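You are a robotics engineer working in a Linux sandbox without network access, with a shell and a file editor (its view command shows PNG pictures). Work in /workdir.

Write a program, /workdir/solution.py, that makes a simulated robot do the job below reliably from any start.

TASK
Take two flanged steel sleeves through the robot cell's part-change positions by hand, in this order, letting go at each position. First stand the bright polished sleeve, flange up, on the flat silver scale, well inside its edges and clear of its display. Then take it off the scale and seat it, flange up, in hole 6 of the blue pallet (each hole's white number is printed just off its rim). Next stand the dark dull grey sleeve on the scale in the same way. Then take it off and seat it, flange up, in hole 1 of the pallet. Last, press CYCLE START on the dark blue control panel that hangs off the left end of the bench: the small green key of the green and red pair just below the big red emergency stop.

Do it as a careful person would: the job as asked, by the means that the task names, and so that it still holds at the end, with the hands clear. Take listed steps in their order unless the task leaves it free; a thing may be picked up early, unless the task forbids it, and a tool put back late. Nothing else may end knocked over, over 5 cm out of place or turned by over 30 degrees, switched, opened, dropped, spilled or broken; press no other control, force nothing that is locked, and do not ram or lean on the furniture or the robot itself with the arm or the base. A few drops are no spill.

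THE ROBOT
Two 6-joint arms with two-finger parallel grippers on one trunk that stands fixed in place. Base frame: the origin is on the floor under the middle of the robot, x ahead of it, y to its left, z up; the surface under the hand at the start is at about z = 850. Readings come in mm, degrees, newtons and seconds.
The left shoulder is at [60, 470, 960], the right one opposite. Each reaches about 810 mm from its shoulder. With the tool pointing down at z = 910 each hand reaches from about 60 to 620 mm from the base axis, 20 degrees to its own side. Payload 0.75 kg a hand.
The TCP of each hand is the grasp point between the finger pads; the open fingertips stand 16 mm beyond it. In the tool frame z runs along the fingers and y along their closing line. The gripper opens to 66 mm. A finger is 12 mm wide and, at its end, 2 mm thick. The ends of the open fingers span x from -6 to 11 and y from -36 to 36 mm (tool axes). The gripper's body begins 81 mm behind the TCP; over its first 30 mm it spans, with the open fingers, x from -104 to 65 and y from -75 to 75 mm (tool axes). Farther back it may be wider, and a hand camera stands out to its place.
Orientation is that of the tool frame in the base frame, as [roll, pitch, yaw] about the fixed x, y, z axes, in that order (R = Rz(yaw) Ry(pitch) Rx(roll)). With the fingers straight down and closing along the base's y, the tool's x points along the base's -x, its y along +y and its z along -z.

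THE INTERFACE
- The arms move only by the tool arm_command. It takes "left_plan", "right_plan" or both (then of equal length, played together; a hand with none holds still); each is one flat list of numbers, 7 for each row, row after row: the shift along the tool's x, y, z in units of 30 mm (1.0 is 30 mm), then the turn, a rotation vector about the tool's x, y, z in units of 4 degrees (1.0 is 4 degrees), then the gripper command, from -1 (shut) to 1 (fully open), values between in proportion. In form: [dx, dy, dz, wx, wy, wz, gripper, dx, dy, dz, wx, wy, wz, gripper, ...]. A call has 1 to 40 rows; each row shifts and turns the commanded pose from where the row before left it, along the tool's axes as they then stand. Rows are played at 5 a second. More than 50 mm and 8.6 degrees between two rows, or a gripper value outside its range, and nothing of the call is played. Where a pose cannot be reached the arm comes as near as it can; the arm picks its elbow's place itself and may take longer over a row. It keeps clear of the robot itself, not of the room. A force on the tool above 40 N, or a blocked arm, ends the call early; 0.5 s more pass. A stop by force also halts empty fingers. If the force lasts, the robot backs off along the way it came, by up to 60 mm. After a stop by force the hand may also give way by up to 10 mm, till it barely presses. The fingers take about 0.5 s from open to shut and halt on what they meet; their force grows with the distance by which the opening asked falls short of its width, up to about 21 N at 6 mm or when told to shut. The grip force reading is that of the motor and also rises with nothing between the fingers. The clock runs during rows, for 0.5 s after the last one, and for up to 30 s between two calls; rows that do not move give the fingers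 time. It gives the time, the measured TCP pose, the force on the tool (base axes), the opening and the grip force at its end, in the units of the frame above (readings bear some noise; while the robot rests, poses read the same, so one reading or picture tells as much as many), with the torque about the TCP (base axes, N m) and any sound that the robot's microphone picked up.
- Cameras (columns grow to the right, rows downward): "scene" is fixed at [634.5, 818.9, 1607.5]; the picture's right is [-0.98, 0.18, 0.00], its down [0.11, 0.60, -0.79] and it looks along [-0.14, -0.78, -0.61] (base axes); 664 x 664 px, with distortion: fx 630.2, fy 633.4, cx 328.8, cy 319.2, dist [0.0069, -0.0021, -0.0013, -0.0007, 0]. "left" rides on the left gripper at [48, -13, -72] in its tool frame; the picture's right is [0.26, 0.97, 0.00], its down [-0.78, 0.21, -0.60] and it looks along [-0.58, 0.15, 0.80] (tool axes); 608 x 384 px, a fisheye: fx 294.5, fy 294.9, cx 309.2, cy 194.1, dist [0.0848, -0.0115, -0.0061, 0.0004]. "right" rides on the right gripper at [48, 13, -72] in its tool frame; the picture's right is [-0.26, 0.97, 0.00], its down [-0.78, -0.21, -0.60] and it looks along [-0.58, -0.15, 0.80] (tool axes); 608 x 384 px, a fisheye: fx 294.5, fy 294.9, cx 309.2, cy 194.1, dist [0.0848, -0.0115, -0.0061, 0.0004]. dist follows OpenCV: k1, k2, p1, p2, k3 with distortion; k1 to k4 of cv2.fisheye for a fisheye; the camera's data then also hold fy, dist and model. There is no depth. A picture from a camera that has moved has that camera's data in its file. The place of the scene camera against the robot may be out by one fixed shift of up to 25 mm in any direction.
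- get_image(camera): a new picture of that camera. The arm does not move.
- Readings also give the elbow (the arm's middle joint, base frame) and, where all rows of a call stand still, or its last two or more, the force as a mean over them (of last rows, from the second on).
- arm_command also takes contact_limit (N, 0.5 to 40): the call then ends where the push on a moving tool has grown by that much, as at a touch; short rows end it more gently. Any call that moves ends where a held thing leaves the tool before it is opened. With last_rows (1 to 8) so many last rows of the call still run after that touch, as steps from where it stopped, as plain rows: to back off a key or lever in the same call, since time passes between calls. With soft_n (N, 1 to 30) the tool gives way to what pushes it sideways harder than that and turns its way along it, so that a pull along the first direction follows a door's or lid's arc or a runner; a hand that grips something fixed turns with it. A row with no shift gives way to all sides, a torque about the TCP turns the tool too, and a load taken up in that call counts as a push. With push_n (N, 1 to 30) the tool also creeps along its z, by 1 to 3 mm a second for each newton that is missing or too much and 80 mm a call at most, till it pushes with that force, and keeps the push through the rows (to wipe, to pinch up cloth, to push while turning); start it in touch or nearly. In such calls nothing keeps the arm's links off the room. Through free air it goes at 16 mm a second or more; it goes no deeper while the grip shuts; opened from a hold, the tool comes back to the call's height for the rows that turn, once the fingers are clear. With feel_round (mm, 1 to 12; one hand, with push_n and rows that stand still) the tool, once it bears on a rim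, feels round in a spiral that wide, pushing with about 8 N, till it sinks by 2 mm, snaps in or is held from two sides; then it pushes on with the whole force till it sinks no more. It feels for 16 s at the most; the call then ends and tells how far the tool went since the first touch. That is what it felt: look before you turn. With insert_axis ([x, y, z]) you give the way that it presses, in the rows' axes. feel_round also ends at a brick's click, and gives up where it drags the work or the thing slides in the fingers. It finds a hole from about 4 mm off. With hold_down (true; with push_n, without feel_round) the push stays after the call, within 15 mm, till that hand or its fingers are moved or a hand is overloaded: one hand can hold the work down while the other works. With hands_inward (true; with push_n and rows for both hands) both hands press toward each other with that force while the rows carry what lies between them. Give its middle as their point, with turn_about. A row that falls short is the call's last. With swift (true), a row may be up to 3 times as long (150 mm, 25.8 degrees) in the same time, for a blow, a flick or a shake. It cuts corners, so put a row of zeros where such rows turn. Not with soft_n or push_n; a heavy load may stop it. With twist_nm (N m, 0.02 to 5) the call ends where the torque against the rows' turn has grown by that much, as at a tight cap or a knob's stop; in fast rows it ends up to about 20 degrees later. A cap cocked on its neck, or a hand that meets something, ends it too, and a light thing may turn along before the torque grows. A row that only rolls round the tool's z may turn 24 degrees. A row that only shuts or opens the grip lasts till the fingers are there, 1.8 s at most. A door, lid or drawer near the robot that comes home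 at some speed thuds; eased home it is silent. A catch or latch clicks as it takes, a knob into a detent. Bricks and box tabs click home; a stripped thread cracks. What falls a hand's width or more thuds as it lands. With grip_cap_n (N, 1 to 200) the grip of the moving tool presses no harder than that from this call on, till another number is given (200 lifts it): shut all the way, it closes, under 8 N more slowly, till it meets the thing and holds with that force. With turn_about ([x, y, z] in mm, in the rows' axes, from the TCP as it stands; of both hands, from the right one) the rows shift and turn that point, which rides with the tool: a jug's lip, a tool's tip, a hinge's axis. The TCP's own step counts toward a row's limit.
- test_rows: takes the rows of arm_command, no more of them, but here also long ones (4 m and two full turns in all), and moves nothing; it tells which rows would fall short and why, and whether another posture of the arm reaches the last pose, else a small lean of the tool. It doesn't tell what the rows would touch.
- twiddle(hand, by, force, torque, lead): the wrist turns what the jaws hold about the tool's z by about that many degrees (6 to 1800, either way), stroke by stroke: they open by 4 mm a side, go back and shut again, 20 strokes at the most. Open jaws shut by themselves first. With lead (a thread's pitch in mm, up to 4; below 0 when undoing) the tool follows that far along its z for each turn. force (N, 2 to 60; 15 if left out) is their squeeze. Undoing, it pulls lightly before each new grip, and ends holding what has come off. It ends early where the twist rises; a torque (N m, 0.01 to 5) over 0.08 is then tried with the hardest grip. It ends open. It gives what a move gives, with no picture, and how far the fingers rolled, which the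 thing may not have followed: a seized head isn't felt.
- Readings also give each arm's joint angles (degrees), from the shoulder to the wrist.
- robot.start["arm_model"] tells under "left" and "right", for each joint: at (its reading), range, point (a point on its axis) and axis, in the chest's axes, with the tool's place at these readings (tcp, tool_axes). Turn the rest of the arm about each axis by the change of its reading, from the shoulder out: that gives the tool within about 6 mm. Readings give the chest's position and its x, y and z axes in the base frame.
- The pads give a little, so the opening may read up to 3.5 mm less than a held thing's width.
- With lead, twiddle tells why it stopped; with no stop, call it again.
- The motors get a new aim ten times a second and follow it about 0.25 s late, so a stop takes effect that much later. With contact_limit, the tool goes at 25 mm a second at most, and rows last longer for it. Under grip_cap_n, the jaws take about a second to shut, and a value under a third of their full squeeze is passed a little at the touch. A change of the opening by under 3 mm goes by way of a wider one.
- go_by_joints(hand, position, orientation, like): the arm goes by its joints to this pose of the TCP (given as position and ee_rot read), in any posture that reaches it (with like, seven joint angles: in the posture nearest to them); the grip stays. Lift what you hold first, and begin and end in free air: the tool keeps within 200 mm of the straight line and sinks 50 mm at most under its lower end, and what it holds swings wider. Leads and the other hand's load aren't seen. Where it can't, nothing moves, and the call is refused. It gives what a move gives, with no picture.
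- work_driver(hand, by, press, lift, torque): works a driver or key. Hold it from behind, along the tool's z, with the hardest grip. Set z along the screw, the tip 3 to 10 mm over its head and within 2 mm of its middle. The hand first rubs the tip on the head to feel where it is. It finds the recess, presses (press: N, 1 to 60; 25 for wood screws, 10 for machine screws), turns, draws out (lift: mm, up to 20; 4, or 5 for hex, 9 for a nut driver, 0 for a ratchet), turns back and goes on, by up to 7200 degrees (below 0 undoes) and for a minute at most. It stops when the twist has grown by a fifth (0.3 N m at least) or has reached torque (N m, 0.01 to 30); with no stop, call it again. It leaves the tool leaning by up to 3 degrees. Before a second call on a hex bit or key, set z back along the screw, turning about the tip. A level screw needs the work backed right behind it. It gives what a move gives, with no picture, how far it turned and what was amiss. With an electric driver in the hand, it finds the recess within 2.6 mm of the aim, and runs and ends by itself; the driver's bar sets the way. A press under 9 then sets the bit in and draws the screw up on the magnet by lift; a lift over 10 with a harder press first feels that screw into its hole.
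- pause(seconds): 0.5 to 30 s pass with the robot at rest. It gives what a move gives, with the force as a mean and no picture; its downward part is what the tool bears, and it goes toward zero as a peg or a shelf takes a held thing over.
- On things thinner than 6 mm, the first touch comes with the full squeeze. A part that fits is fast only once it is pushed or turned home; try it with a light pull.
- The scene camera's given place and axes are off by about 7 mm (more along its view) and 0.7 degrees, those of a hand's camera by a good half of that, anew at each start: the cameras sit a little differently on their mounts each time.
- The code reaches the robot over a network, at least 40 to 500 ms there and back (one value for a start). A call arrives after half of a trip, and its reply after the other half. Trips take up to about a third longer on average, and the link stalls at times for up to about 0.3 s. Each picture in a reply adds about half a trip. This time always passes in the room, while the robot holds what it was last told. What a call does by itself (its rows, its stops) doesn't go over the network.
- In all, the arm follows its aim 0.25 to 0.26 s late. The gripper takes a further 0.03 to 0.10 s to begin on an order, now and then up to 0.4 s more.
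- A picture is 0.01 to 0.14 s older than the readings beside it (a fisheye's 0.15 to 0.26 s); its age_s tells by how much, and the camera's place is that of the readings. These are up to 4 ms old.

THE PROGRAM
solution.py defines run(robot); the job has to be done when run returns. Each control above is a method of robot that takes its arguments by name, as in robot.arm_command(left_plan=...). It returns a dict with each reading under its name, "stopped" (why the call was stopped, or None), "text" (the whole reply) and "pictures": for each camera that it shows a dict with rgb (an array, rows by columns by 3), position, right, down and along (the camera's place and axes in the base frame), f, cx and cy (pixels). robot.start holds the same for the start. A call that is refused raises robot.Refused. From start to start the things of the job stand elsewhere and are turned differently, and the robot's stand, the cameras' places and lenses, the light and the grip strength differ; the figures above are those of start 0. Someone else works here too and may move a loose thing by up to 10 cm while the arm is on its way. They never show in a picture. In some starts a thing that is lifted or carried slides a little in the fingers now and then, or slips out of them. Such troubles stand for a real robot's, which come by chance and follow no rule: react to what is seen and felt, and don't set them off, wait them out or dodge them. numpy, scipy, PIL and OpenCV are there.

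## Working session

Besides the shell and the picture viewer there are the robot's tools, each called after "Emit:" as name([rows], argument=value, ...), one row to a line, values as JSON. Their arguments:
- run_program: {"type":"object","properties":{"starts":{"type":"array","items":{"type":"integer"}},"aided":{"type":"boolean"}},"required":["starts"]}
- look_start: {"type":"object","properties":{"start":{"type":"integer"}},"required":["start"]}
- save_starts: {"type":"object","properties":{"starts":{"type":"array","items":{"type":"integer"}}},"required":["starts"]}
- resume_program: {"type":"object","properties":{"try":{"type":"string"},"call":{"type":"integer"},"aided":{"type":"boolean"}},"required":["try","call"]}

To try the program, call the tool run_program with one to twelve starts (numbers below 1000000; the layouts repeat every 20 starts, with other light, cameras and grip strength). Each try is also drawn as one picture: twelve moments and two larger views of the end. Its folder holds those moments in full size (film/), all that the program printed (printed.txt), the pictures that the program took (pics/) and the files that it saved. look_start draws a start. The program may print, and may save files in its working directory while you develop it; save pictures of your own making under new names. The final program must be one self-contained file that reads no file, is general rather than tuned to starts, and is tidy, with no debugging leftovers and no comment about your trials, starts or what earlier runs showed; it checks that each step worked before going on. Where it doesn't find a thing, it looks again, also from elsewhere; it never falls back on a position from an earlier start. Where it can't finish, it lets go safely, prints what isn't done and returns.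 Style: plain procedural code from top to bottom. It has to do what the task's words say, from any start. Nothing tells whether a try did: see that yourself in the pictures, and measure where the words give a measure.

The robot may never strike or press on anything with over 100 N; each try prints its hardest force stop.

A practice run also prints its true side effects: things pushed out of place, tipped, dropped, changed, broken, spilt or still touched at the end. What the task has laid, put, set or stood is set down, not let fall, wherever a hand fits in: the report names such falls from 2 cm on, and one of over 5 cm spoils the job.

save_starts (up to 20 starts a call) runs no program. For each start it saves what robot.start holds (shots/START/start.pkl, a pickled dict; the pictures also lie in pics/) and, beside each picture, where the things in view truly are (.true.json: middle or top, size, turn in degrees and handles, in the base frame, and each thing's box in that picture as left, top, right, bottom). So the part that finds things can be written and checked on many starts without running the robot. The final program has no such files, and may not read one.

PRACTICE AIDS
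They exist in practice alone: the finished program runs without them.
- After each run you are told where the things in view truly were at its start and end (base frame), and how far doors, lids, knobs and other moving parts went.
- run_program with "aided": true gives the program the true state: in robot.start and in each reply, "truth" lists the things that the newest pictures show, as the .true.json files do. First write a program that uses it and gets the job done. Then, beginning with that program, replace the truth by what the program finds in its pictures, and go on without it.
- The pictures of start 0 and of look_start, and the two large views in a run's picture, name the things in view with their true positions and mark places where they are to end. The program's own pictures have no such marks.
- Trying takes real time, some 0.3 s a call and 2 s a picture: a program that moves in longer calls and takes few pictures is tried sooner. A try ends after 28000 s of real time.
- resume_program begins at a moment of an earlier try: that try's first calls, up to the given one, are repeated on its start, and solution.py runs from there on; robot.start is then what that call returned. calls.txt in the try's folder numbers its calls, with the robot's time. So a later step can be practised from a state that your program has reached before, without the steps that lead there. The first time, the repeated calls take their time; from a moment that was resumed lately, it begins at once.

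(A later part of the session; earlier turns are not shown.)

View /workdir/dev/m2s.png

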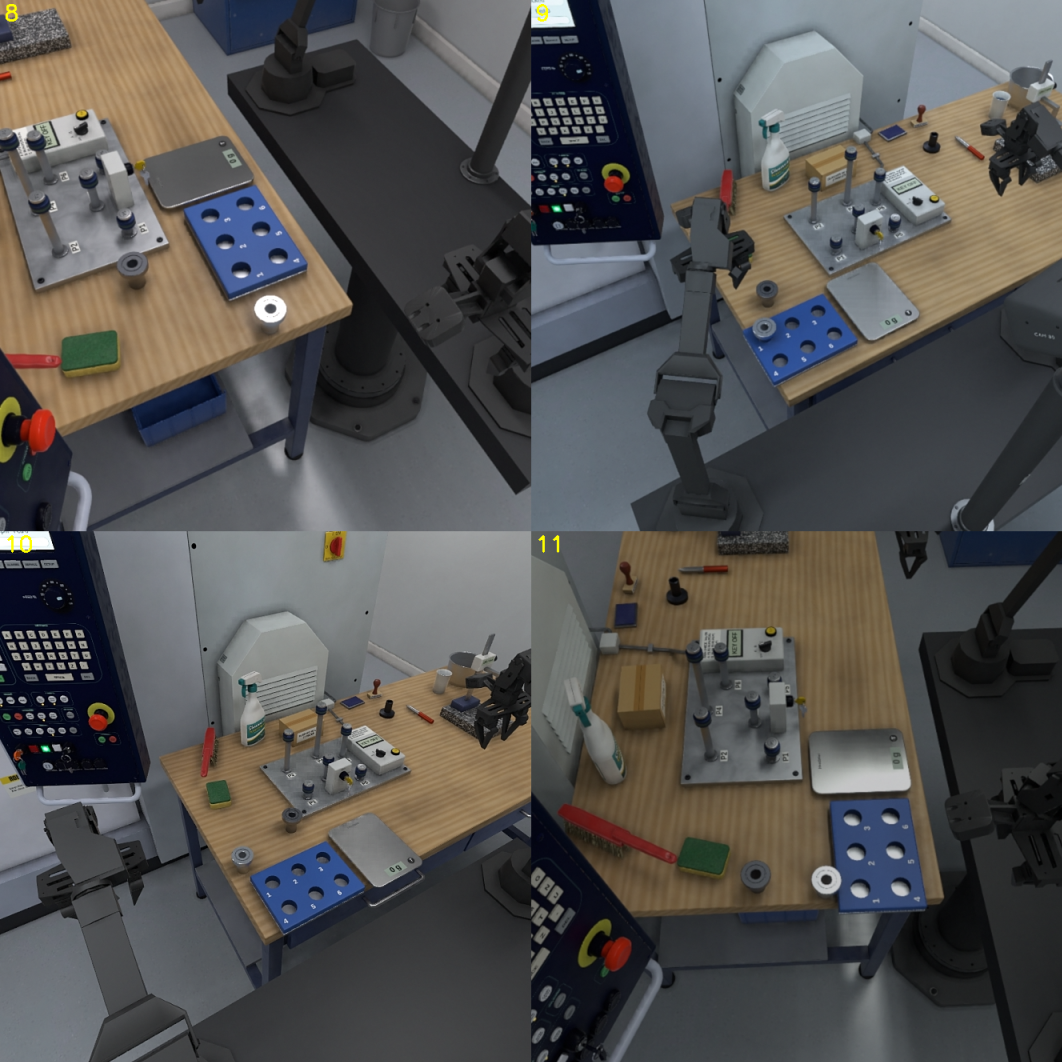

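View /workdir/dev/m3s.png

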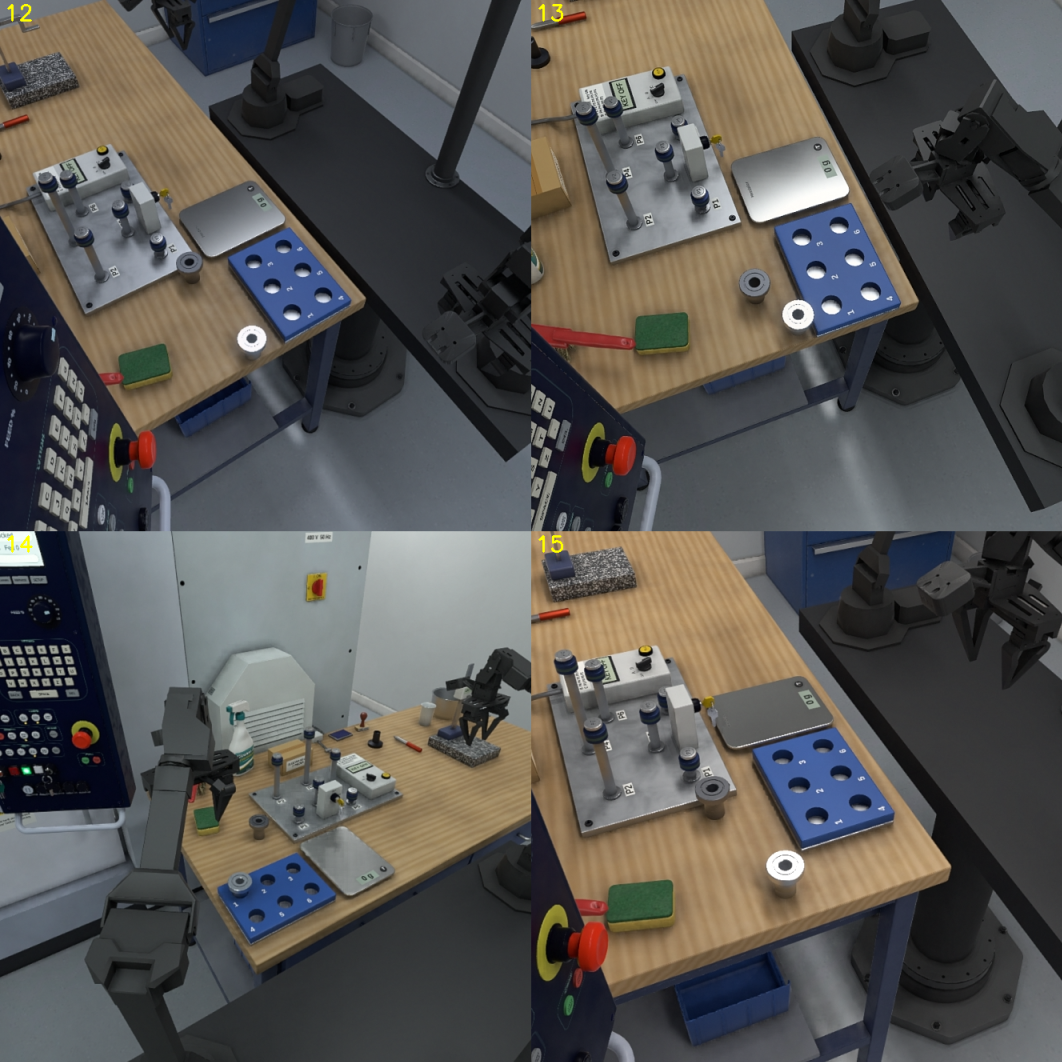

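View /workdir/dev/m4s.png

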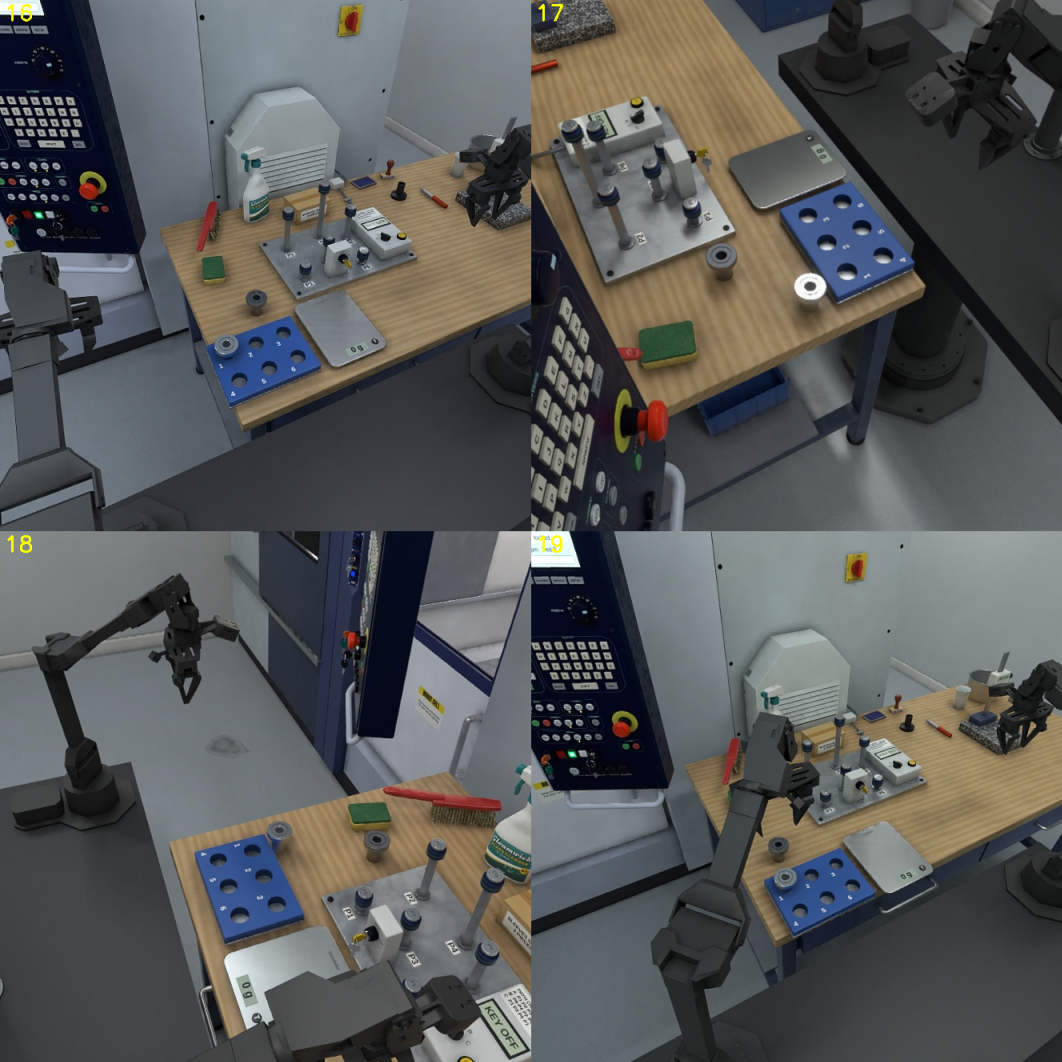

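```bash
cd /workdir; python3 - <<'E'
import pickle,cv2,numpy as np
def L(s,c='scene'): return pickle.load(open(f'shots/{s}/start.pkl','rb'))['pictures'][c]['rgb'][:,:,::-1].copy()
a=cv2.resize(L(15)[200:480,180:480],None,fx=3,fy=3,interpolation=cv2.INTER_CUBIC)
b=cv2.resize(L(1)[170:450,0:180],None,fx=3,fy=3,interpolation=cv2.INTER_CUBIC)
cv2.imwrite('dev/z.png',np.hstack([a,b]))
E
cat > solution.py <<'E'
import numpy as np, pickle
from scipy.spatial.transform import Rotation as Rot

def pose(r,h):
    return np.array(r[h+'_position'],float), Rot.from_euler('xyz',r[h+'_ee_rot'],degrees=True).as_matrix()
def toolR(az,tilt):
    return Rot.from_euler('z',az,degrees=True).as_matrix()@Rot.from_euler('y',-tilt,degrees=True).as_matrix()@np.diag([-1.,1,-1])
def rows(p0,R0,p1,R1,g,step=30,n=None):
    rv=Rot.from_matrix(R0.T@R1).as_rotvec()
    n=n or max(1,int(np.ceil(max(np.linalg.norm(p1-p0)/step,np.degrees(np.linalg.norm(rv))/6))))
    out=[]
    for i in range(n):
        R=R0@Rot.from_rotvec(rv*i/n).as_matrix()
        out+=list(R.T@(p1-p0)/n/30)+list(np.degrees(rv)/n/4)+[g]
    return [float(v) for v in out]
def run(robot):
    log=[robot.start]
    print([m for m in dir(robot) if not m.startswith('_')])
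    T={t['name']:t for t in robot.start['truth']} if isinstance(robot.start['truth'],list) else robot.start['truth']
    print(T.keys())
    p,R=pose(robot.start,'left')
    P=np.array([483,124,907.])
    az=np.degrees(np.arctan2(P[1]-470,P[0]-60))
    for p1,R1 in [(np.array([300,200,1100.]),toolR(-48,0)),(np.array([340,60,1020.]),toolR(-55,0)),(np.array([340,60,1020.]),toolR(-55,0)),(P+[-20,20,100],toolR(az,10)),(P+[0,0,50],toolR(az,10)),(P+[0,0,50],toolR(az,30)),(P+[0,0,60],toolR(az,45)),(np.array([600,117,990.]),toolR(-33,40))]:
        r=robot.arm_command(left_plan=rows(p,R,p1,R1,1))
        p,R=p1,R1
        print('cmd',p1,Rot.from_matrix(R1).as_euler('xyz',degrees=True).round(1)); print(r['text']); print(list(r['pictures']))
        log.append(r)
        if 'left' not in r['pictures']:
            r=robot.get_image(camera='left'); log.append(r); print(r['text'])
    print(robot.test_rows(left_plan=[0,0,10,0,0,0,1]))
    pickle.dump(log,open('log.pkl','wb'))
E
```

```text
(no output)
```

View /workdir/dev/z.png

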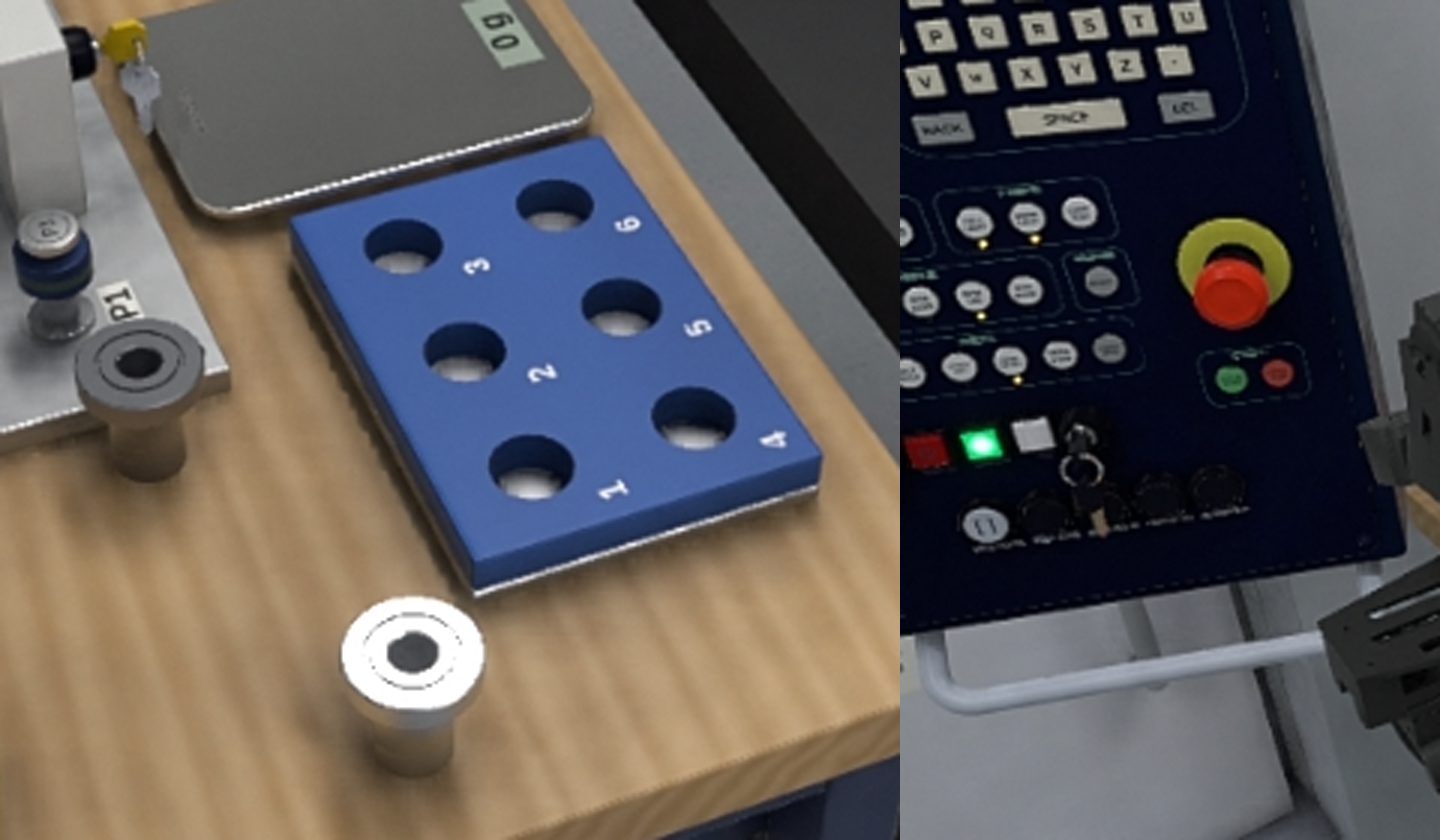

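Emit:
run_program(starts=[0], aided=true)

```text
start 0: the program ran to its end; ended at 17 s after 17 calls; force stops 0; side effects: none; picture: runs/002_start0/film.png
truly, at the start (base frame, mm): polished sleeve middle [483.0, 124.0, 881.0], turned -126.0 degrees; bench scale pan top [379.0, -190.0, 868.0], turned -90.0 degrees; pallet nest 6 top [311.0, -38.0, 858.0], turned -90.0 degrees; dull sleeve middle [627.0, 99.0, 881.0], turned -159.0 degrees; pallet nest 1 top [391.0, 118.0, 858.0], turned -90.0 degrees; cycle start key middle [830.0, 374.0, 1118.0], slid to -0.0 (shut 0.0, open 2.0); bench scale tare button middle [275.0, -245.0, 869.0], slid to -0.0 (shut 0.0, open 2.0); path clear button middle [590.0, -488.0, 916.0], slid to -0.0 (shut 0.0, open 4.0); path selector middle [605.0, -435.0, 919.0], turned to 40.0 degrees (shut 0.0, open 120.0); fixture key middle [537.0, -240.0, 941.0], turned -90.0 degrees; touch pad five middle [585.0, -340.0, 911.0], slid to -0.0 (shut 0.0, open 5.0); plain spare fixture key middle [521.0, -240.0, 909.0], turned to 0.0 degrees (shut 0.0, open 80.0); bench scale middle [361.0, -190.0, 859.0], turned -90.0 degrees
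truly, at the end (base frame, mm): polished sleeve middle [483.0, 124.0, 881.0], turned -126.0 degrees; bench scale pan top [379.0, -190.0, 868.0], turned -90.0 degrees; pallet nest 6 top [311.0, -38.0, 858.0], turned -90.0 degrees; dull sleeve middle [627.0, 99.0, 881.0], turned -159.0 degrees; pallet nest 1 top [391.0, 118.0, 858.0], turned -90.0 degrees; cycle start key middle [830.0, 374.0, 1118.0], slid to -0.0 (shut 0.0, open 2.0); sponge middle [740.0, 100.0, 866.0]; touch pad one middle [595.0, -140.0, 921.0], slid to -0.0 (shut 0.0, open 5.0); parts pallet middle [351.0, 40.0, 865.0], turned -90.0 degrees; touch pad two middle [735.0, -150.0, 1021.0], slid to -0.0 (shut 0.0, open 5.0); cycle stop key middle [818.0, 349.0, 1118.0], slid to -0.0 (shut 0.0, open 2.0); touch pad three middle [635.0, -240.0, 961.0], slid to -0.0 (shut 0.0, open 5.0); fixture key switch middle [551.0, -240.0, 941.0], turned to -0.0 degrees (shut 0.0, open 90.0); hand brush middle [910.0, 60.0, 889.0], turned -28.0 degrees; fixture key middle [537.0, -240.0, 941.0], turned -90.0 degrees; fixture key ring middle [521.0, -240.0, 930.0], turned to 0.0 degrees (shut 0.0, open 360.0)
truly, parts that move: cycle start key slides from 0 (shut) to 2 (open) mm: -0 at the start, -0 to -0 on the way, -0 at the end; bench scale tare button slides from 0 (shut) to 2 (open) mm: -0 at the start, -0 to -0 on the way, -0 at the end; path clear button slides from 0 (shut) to 4 (open) mm: -0 at the start, -0 to -0 on the way, -0 at the end; path selector turns from 0 (shut) to 120 (open) degrees: 40 at the start, 40 to 40 on the way, 40 at the end; touch pad five slides from 0 (shut) to 5 (open) mm: -0 at the start, -0 to -0 on the way, -0 at the end; plain spare fixture key turns from 0 (shut) to 80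 (open) degrees: 0 at the start, 0 to 0 on the way, 0 at the end; fixture key switch turns from 0 (shut) to 90 (open) degrees: -0 at the start, -0 to -0 on the way, -0 at the end; touch pad one slides from 0 (shut) to 5 (open) mm: -0 at the start, -0 to -0 on the way, -0 at the end
': [{'name': 'polished sleeve', 'centre': [483.0, 124.0, 881.0], 'size': [58.0, 58.0, 62.0], 'yaw': -126.0, 'tilt': 0, 'foot_top_z': [850.0, 912.0]}, {'name': 'bench scale pan', 'top': [379.0, -190.0, 868.0], 'size': [146.0, 140.0], 'yaw': -90.0}, {'name': 'pallet nest 6', 'top': [311.0, -38.0, 858.0], 'size': [38.0, 38.0], 'yaw': -90.0}, {'name': 'dull sleeve', 'centre': [627.0, 99.0, 881.0], 'size': [58.0, 58.0, 62.0], 'yaw': -159.0, 'tilt': 0, 'foot_top_z': [850.0, 912.0]}, {'name': 'pallet nest 1', 'top': [391.0, 118.0, 858.0], 'size': [38.0, 38.0], 'yaw': -90.0}, {'name': 'cycle start key', 'centre': [830.0, 374.0, 1118.0], 'handles': [[828.0, 375.0, 1118.0]], 'moves': 'slides', 'axis': [0.9, -0.44, 0.0], 'now': -0.0, 'shut_open': [0.0, 2.0]}, {'name': 'sponge', 'centre': [740.0, 100.0, 866.0], 'corners': [[791.0, 117.0, 853.0], [704.0, 141.0, 853.0], [689.0, 83.0, 853.0], [776.0, 59.0, 879.0]], 'top_z': 882.0}, {'name': 'touch pad one', 'centre': [595.0, -140.0, 921.0], 'handles': [[595.0, -140.0, 925.0]], 'moves': 'slides', 'axis': [0.0, 0.0, -1.0], 'now': -0.0, 'shut_open': [0.0, 5.0]}, {'name': 'parts pallet', 'centre': [351.0, 40.0, 865.0], 'size': [240.0, 170.0, 30.0], 'yaw': -90.0, 'tilt': 0, 'foot_top_z': [850.0, 880.0]}, {'name': 'touch pad two', 'centre': [735.0, -150.0, 1021.0], 'handles': [[735.0, -150.0, 1025.0]], 'moves': 'slides', 'axis': [0.0, 0.0, -1.0], 'now': -0.0, 'shut_open': [0.0, 5.0]}, {'name': 'cycle stop key', 'centre': [818.0, 349.0, 1118.0], 'handles': [[816.0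, 350.0, 1118.0]], 'moves': 'slides', 'axis': [0.9, -0.44, 0.0], 'now': -0.0, 'shut_open': [0.0, 2.0]}, {'name': 'touch pad three', 'centre': [635.0, -240.0, 961.0], 'handles': [[635.0, -240.0, 965.0]], 'moves': 'slides', 'axis': [0.0, 0.0, -1.0], 'now': -0.0, 'shut_open': [0.0, 5.0]}, {'name': 'fixture key switch', 'centre': [551.0, -240.0, 941.0], 'moves': 'turns', 'axis': [1.0, 0.0, 0.0], 'pivot': [561.0, -240.0, 941.0], 'now': -0.0, 'shut_open': [0.0, 90.0]}, {'name': 'hand brush', 'centre': [910.0, 60.0, 889.0], 'size': [284.0, 36.0, 78.0], 'yaw': -28.0, 'tilt': 0, 'foot_top_z': [850.0, 928.0], 'handles': [[835.0, 100.0, 913.0]]}, {'name': 'fixture key', 'centre': [537.0, -240.0, 941.0], 'size': [4.0, 21.0, 43.0], 'yaw': -90.0, 'tilt': 90, 'foot_top_z': [930.0, 952.0]}, {'name': 'fixture key ring', 'centre': [521.0, -240.0, 930.0], 'moves': 'turns', 'axis': [-1.0, 0.0, 0.0], 'pivot': [521.0, -240.0, 941.0], 'now': 0.0, 'shut_open': [0.0, 360.0]}], 'pictures': {}}
```

```bash
cd /workdir/runs/002_start0; ls . pics film; cat calls.txt; cut -c1-400 printed.txt | grep -v '^right_\|^chest' | head -120; tail -1 printed.txt | cut -c1-900
```

```text
.:
calls.txt
film
film.png
log.pkl
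pics
printed.txt
solution.py

film:
00_0s.png
01_0s.png
02_5s.png
03_5s.png
04_5s.png
05_11s.png
06_11s.png
07_16s.png
08_16s.png
09_16s.png
10_17s.png
11_17s.png

pics:
000_left.json
000_left.png
000_right.json
000_right.png
000_scene.json
000_scene.png
002_left.json
002_left.png
005_left.json
005_left.png
007_left.json
007_left.png
009_left.json
009_left.png
011_left.json
011_left.png
014_left.json
014_left.png
016_left.json
016_left.png
019_left.json
019_left.png
1 2.7 s arm_command
2 3.0 s get_image
3 5.1 s arm_command
4 5.4 s get_image
5 6.5 s arm_command
6 6.8 s get_image
7 8.6 s arm_command
8 8.9 s get_image
9 10.2 s arm_command
10 10.4 s get_image
11 12.2 s arm_command
12 12.5 s get_image
13 13.9 s arm_command
14 14.2 s get_image
15 15.9 s arm_command
16 16.1 s get_image
17 16.5 s test_rows
['Refused', 'start']
dict_keys(['polished sleeve', 'bench scale pan', 'pallet nest 6', 'dull sleeve', 'pallet nest 1', 'cycle start key', 'bench scale tare button', 'path clear button', 'path selector', 'fixture key', 'touch pad five', 'plain spare fixture key', 'bench scale'])
cmd [ 300.  200. 1100.] [-180.    0.  132.]
time: 2.7
left_position: [298.9, 201.9, 1098.5]
left_ee_rot: [179.7, -0.5, 132.3]
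left_wrist_force: [-8.8, 9.8, -8.0]
left_ft_torque: [0.27, 0.31, 0.01]
left_grip_width: 66.1
left_finger_force: 0.0
left_joint angles: [48.5, 0.8, 0.0, 81.8, -0.3, 98.0, 0.7]
left_elbow: [101.5, 422.6, 1261.4]
left joints allow a turn about the tool's z of: [170.0, -170.0]
[]
taken
cmd [ 340.   60. 1020.] [180.   0. 125.]
time: 5.1
left_position: [340.3, 62.6, 1017.0]
left_ee_rot: [179.5, -0.8, 125.2]
left_wrist_force: [-12.1, 18.6, -9.5]
left_ft_torque: [-0.31, -0.25, -0.02]
left_grip_width: 66.1
left_finger_force: 0.1
left_joint angles: [55.7, 29.2, 0.0, 56.3, -0.5, 95.4, 0.8]
left_elbow: [170.4, 304.5, 1193.1]
left joints allow a turn about the tool's z of: [170.0, -170.0]
[]
taken
cmd [ 340.   60. 1020.] [180.   0. 125.]
time: 6.5
left_position: [340.4, 61.7, 1016.5]
left_ee_rot: [179.5, -0.8, 125.2]
left_wrist_force: [-11.3, 18.5, -7.5]
left_mean force: [-11.63, 18.78, -8.18]
left_ft_torque: [-0.27, -0.23, 0.03]
left_grip_width: 66.1
left_finger_force: 0.1
left_joint angles: [55.7, 29.4, 0.0, 56.0, -0.5, 95.4, 0.8]
left_elbow: [174.0, 304.8, 1193.1]
left joints allow a turn about the tool's z of: [170.0, -170.0]
[]
taken
cmd [ 463.  144. 1007.] [180.   10.  140.7]
time: 8.6
left_position: [463.1, 142.4, 991.2]
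left_ee_rot: [179.5, 7.8, 140.6]
left_wrist_force: [10.8, -9.8, 1.9]
left_ft_torque: [0.33, 0.27, 0.03]
left_grip_width: 66.1
left_finger_force: 0.1
left_joint angles: [39.3, 27.8, 0.0, 63.9, -0.5, 80.6, -0.1]
left_elbow: [210.3, 346.2, 1198.3]
left joints allow a turn about the tool's z of: [170.0, -170.0]
[]
taken
cmd [483. 124. 957.] [180.   10.  140.7]
time: 10.2
left_position: [480.5, 127.0, 955.3]
left_ee_rot: [179.6, 9.0, 140.7]
left_wrist_force: [-15.2, 12.8, -3.7]
left_ft_torque: [0.26, 0.31, -0.02]
left_grip_width: 66.1
left_finger_force: 0.0
left_joint angles: [39.4, 32.8, 0.0, 62.4, -0.4, 75.8, 0.1]
left_elbow: [225.1, 334.5, 1178.2]
left joints allow a turn about the tool's z of: [170.0, -170.0]
[]
taken
cmd [483. 124. 957.] [180.   30.  140.7]
time: 12.2
left_position: [483.8, 124.6, 939.0]
left_ee_rot: [179.5, 27.4, 140.7]
left_wrist_force: [15.9, -11.6, -0.6]
left_ft_torque: [0.16, 0.26, -0.03]
left_grip_width: 66.1
left_finger_force: 0.0
left_joint angles: [39.4, 22.8, 0.0, 86.1, -0.7, 43.7, 0.5]
left_elbow: [192.3, 360.8, 1214.8]
left joints allow a turn about the tool's z of: [170.0, -170.0]
[]
taken
cmd [483. 124. 967.] [180.   45.  140.7]
time: 13.9
left_position: [483.0, 123.6, 949.1]
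left_ee_rot: [179.5, 42.6, 140.0]
left_wrist_force: [13.7, -10.0, -2.2]
left_ft_torque: [0.13, 0.26, 0.05]
left_grip_width: 66.1
left_finger_force: 0.1
left_joint angles: [39.4, 16.7, 0.0, 99.8, -0.4, 21.0, -0.2]
left_elbow: [171.8, 380.0, 1230.0]
left joints allow a turn about the tool's z of: [170.0, -170.0]
[]
taken
cmd [600. 117. 990.] [180.  40. 147.]
time: 15.9
left_position: [594.6, 116.6, 986.9]
left_ee_rot: [179.5, 39.3, 146.5]
left_wrist_force: [-18.1, 12.0, -3.8]
left_ft_torque: [-0.2, -0.14, -0.03]
left_grip_width: 66.1
left_finger_force: 0.1
left_joint angles: [33.7, 33.8, 0.0, 62.8, -0.8, 44.1, 0.7]
left_elbow: [239.2, 351.2, 1175.9]
left joints allow a turn about the tool's z of: [170.0, -170.0]
[]
taken
{'stopped': None, 'text': 'left hand would fall short: row 1 (row 1: joint 2 at its end (1 is at the shoulder); short by 172.0 mm and 0.0 degrees; no clear posture reaches the last pose from here)', 'left hand would fall short': 'row 1 (row 1: joint 2 at its end (1 is at the shoulder); short by 172.0 mm and 0.0 degrees; no clear posture reaches the last pose from here)', 'truth': [{'name': 'polish
{'stopped': None, 'text': 'left hand would fall short: row 1 (row 1: joint 2 at its end (1 is at the shoulder); short by 172.0 mm and 0.0 degrees; no clear posture reaches the last pose from here)', 'left hand would fall short': 'row 1 (row 1: joint 2 at its end (1 is at the shoulder); short by 172.0 mm and 0.0 degrees; no clear posture reaches the last pose from here)', 'truth': [{'name': 'polished sleeve', 'centre': [483.0, 124.0, 881.0], 'size': [58.0, 58.0, 62.0], 'yaw': -126.0, 'tilt': 0, 'foot_top_z': [850.0, 912.0]}, {'name': 'bench scale pan', 'top': [379.0, -190.0, 868.0], 'size': [146.0, 140.0], 'yaw': -90.0}, {'name': 'pallet nest 6', 'top': [311.0, -38.0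, 858.0], 'size': [38.0, 38.0], 'yaw': -90.0}, {'name': 'dull sleeve', 'centre': [627.0, 99.0, 881.0], 'size': [58.0, 58.0, 62.0], 'yaw': -159.0, 'tilt': 0, 'foot_top_z': [850.0, 912.0]}, {'name': 'pallet nest 1', 'top': [391.
```

```bash
cd /workdir; cat > dev/sheet.py <<'E'
import sys,cv2,numpy as np,glob
def sheet(files,out,cols=2,scale=1.0):
    ims=[]
    for f in files:
        im=cv2.imread(f) if isinstance(f,str) else f
        if isinstance(f,str): cv2.putText(im,f.split('/')[-1][:-4],(3,14),0,0.5,(0,255,255),1)
        ims.append(im)
    h=max(i.shape[0] for i in ims); w=max(i.shape[1] for i in ims)
    ims=[cv2.copyMakeBorder(i,0,h-i.shape[0]+2,0,w-i.shape[1]+2,cv2.BORDER_CONSTANT) for i in ims]
    while len(ims)%cols: ims.append(np.zeros_like(ims[0]))
    im=np.vstack([np.hstack(ims[i:i+cols]) for i in range(0,len(ims),cols)])
    if scale!=1: im=cv2.resize(im,None,fx=scale,fy=scale,interpolation=cv2.INTER_AREA if scale<1 else cv2.INTER_CUBIC)
    cv2.imwrite(out,im)
if __name__=='__main__':
    sheet(sys.argv[4:],sys.argv[1],int(sys.argv[2]),float(sys.argv[3]))
E
python3 dev/sheet.py dev/z.png 2 1 runs/002_start0/pics/0{02,05,09,11,14,16,19}_left.png runs/002_start0/pics/000_left.png
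```

```text
(no output)
```

View /workdir/dev/z.png

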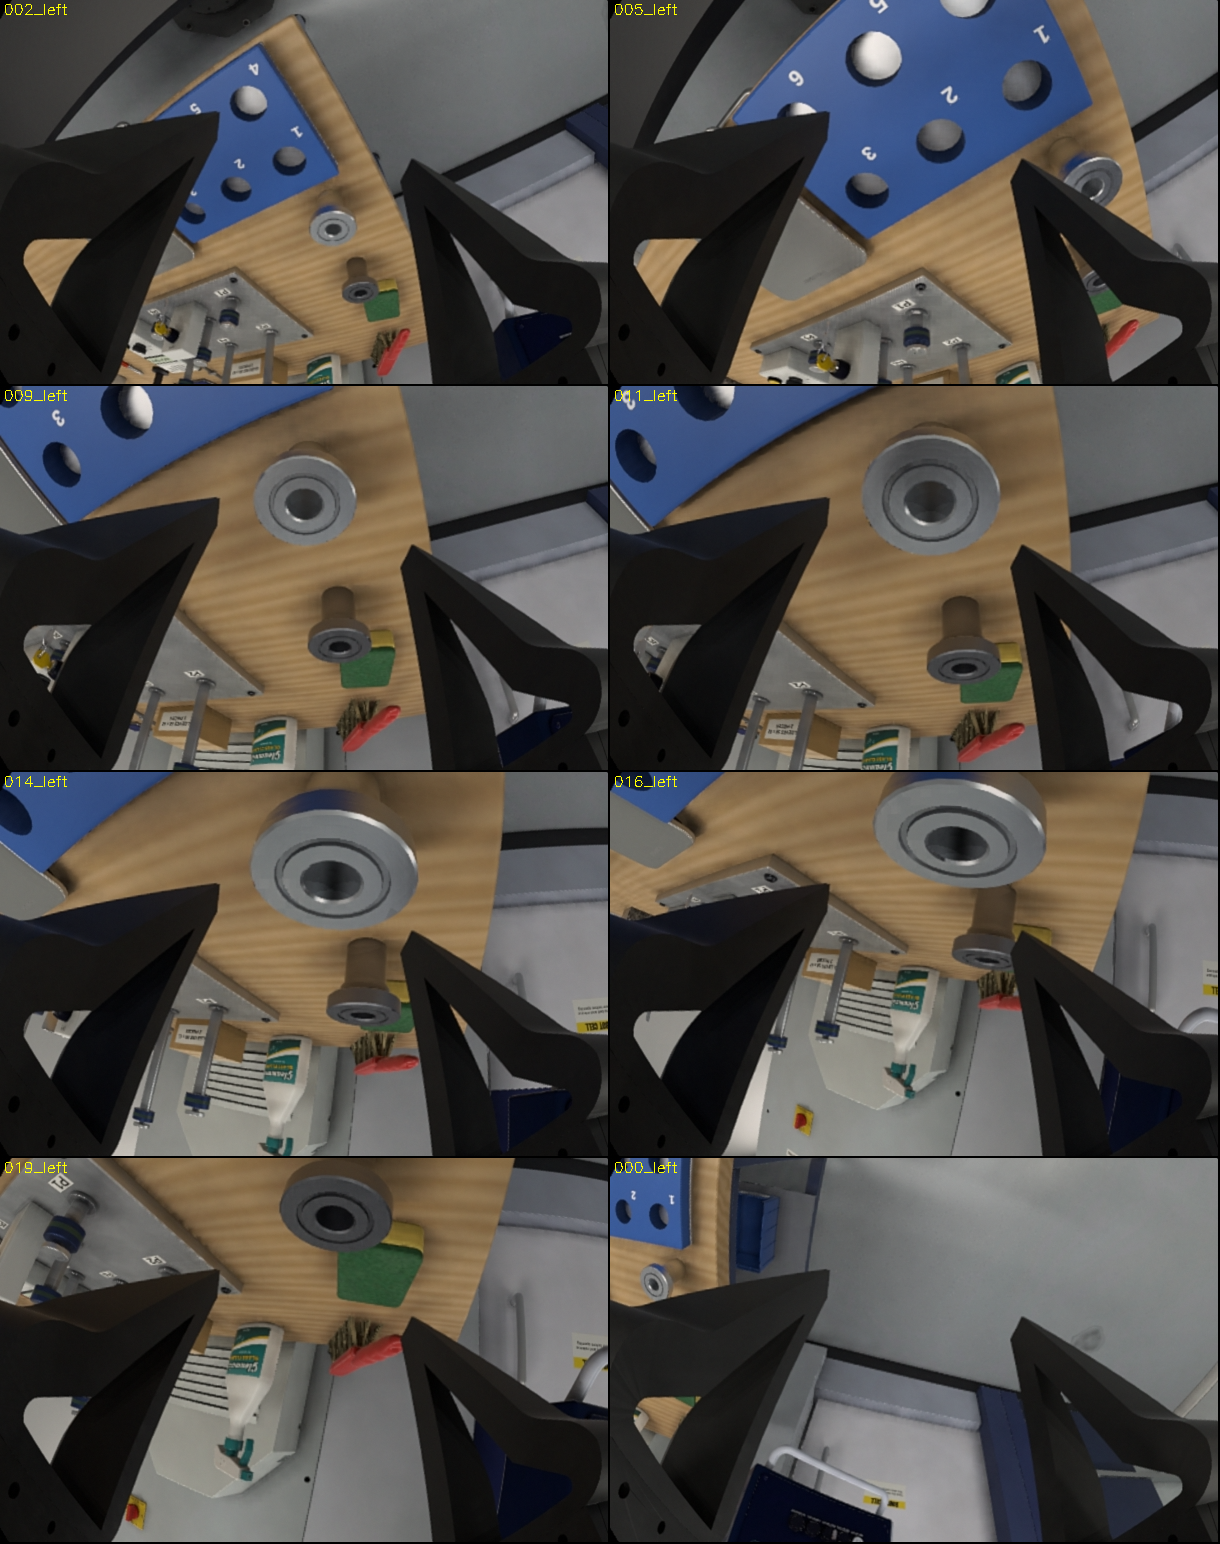

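View /workdir/runs/002_start0/film.png

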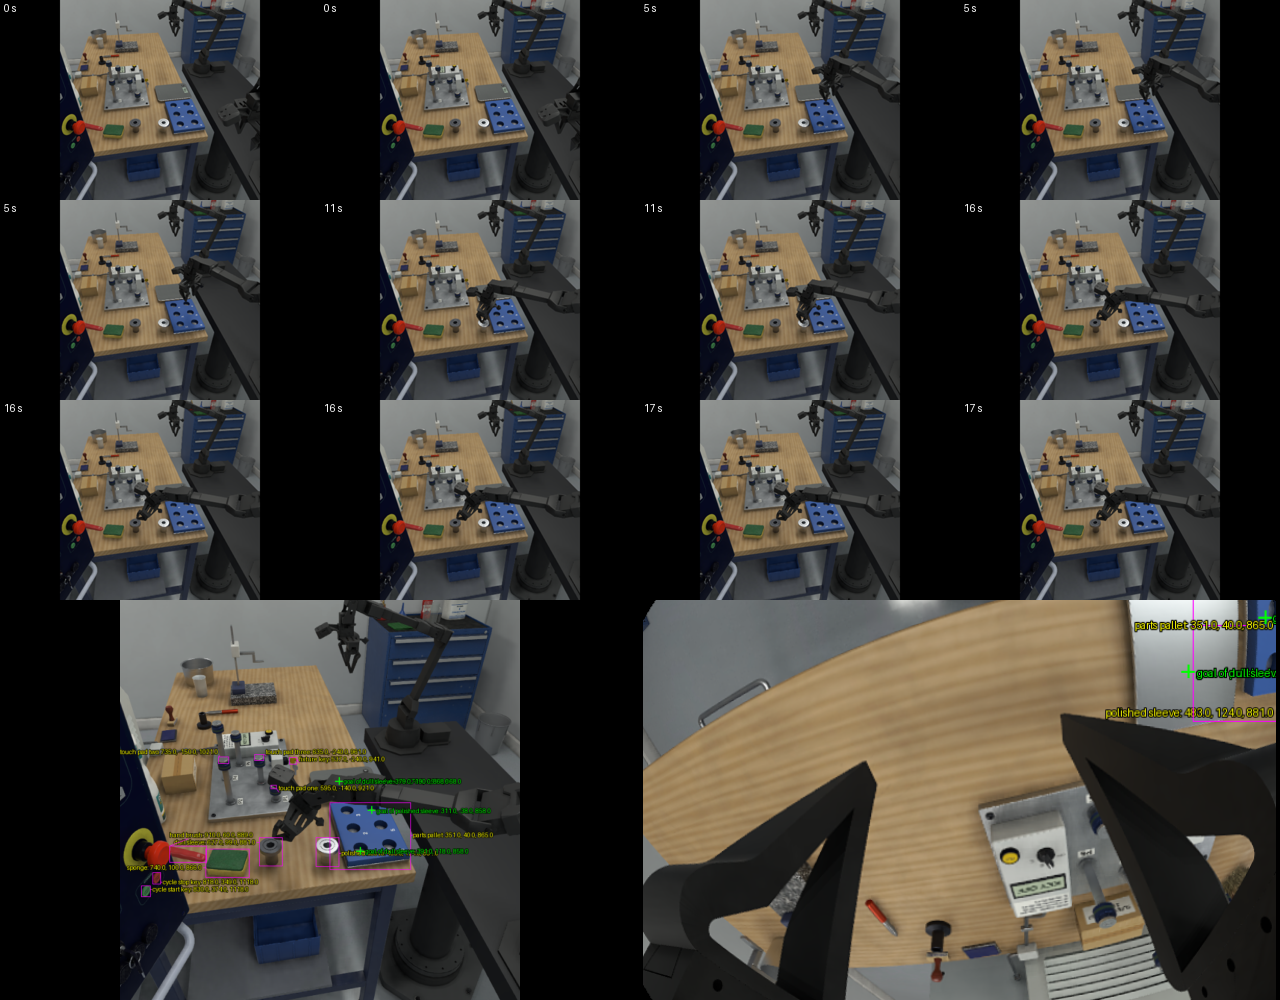

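```bash
cd /workdir; cat > dev/geo.py <<'E'
import numpy as np, cv2, pickle
from scipy.spatial.transform import Rotation as Rot
from scipy.optimize import least_squares
from scipy.ndimage import map_coordinates
def camR(c):
    M=np.stack([c['right'],c['down'],c['along']],1).astype(float)
    u,_,v=np.linalg.svd(M); return u@v
def projc(c,X):
    X=np.asarray(X,float); d=c['dist']
    if c['model']=='fisheye':
        r=np.hypot(X[...,0],X[...,1])+1e-12; t=np.arctan2(r,X[...,2]); t2=t*t
        s=t*(1+t2*(d[0]+t2*(d[1]+t2*(d[2]+t2*d[3]))))/r
        x,y=X[...,0]*s,X[...,1]*s
    else:
        a,b=X[...,0]/X[...,2],X[...,1]/X[...,2]; r2=a*a+b*b; k=1+r2*(d[0]+r2*(d[1]+r2*d[4]))
        x=a*k+2*d[2]*a*b+d[3]*(r2+2*a*a); y=b*k+d[2]*(r2+2*b*b)+2*d[3]*a*b
    return np.stack([c['f']*x+c['cx'],c['fy']*y+c['cy']],-1)
def proj(c,X,R=None,p=None):
    R=camR(c) if R is None else R; p=c['position'] if p is None else p
    return projc(c,(np.asarray(X,float)-p)@R)
def rayc(c,uv):
    uv=np.asarray(uv,float).reshape(-1,2); x=(uv[:,0]-c['cx'])/c['f']; y=(uv[:,1]-c['cy'])/c['fy']; d=c['dist']
    if c['model']=='fisheye':
        td=np.hypot(x,y)+1e-12; t=td.copy()
        for _ in range(12):
            t2=t*t; t=td/(1+t2*(d[0]+t2*(d[1]+t2*(d[2]+t2*d[3]))))
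        return np.stack([np.sin(t)*x/td,np.sin(t)*y/td,np.cos(t)],1)
    K=np.array([[c['f'],0,c['cx']],[0,c['fy'],c['cy']],[0,0,1]])
    n=cv2.undistortPoints(uv[:,None],K,np.array(d))[:,0]; v=np.c_[n,np.ones(len(n))]
    return v/np.linalg.norm(v,axis=1)[:,None]
def circ(c,r,n=72):
    a=np.linspace(0,2*np.pi,n,endpoint=False); return np.asarray(c,float)+r*np.stack([np.cos(a),np.sin(a),0*a],1)
def draw(im,uv,col,s=1,closed=True):
    cv2.polylines(im,[np.round(((uv+0.5)*s-0.5)*16).astype(np.int32)],closed,col,1,cv2.LINE_AA,4)
def pose(r,h):
    return np.array(r[h+'_position'],float), Rot.from_euler('xyz',r[h+'_ee_rot'],degrees=True).as_matrix()
E
cat > dev/t1.py <<'E'
import sys; sys.path.insert(0,'dev')
from geo import *; from sheet import sheet
log=pickle.load(open('runs/002_start0/log.pkl','rb'))
print([k for k in log[2]], log[2]['truth'][0])
out=[]
for i in (2,4,8,12):
    c=log[i]['pictures']['left']; im=c['rgb'][:,:,::-1].copy()
    for x in (311,391):
        for y in (-38,40,118): draw(im,proj(c,circ([x,y,880],19)),(0,255,255))
    for P in ([483,124],[627,99]):
        draw(im,proj(c,circ(P+[912],29)),(0,0,255)); draw(im,proj(c,circ(P+[850],17)),(0,255,0))
    out.append(im)
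sheet(out,'dev/z.png',2)
E
python3 dev/t1.py
```

```text
['stopped', 'text', 'taken', 'truth', 'pictures'] {'name': 'polished sleeve', 'centre': [483.0, 124.0, 881.0], 'size': [58.0, 58.0, 62.0], 'yaw': -126.0, 'tilt': 0, 'foot_top_z': [850.0, 912.0]}
```

View /workdir/dev/z.png

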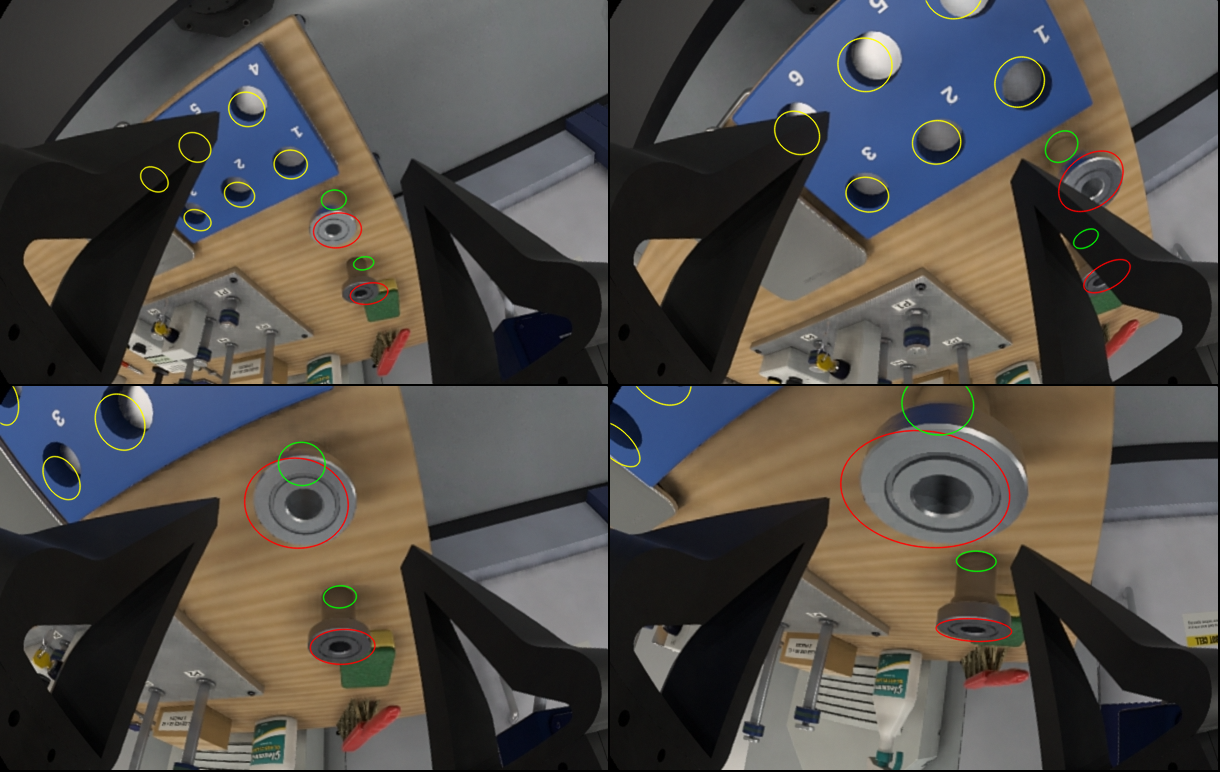

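```bash
cd /workdir; python3 - <<'E'
import cv2,numpy as np
a=cv2.imread('runs/002_start0/pics/014_left.png')[0:270,190:450]
b=cv2.imread('runs/002_start0/pics/005_left.png')[0:270,180:500]
cv2.imwrite('dev/z.png',cv2.resize(np.hstack([a,b]),None,fx=2.6,fy=2.6,interpolation=cv2.INTER_CUBIC))
E
```

```text
(no output)
```

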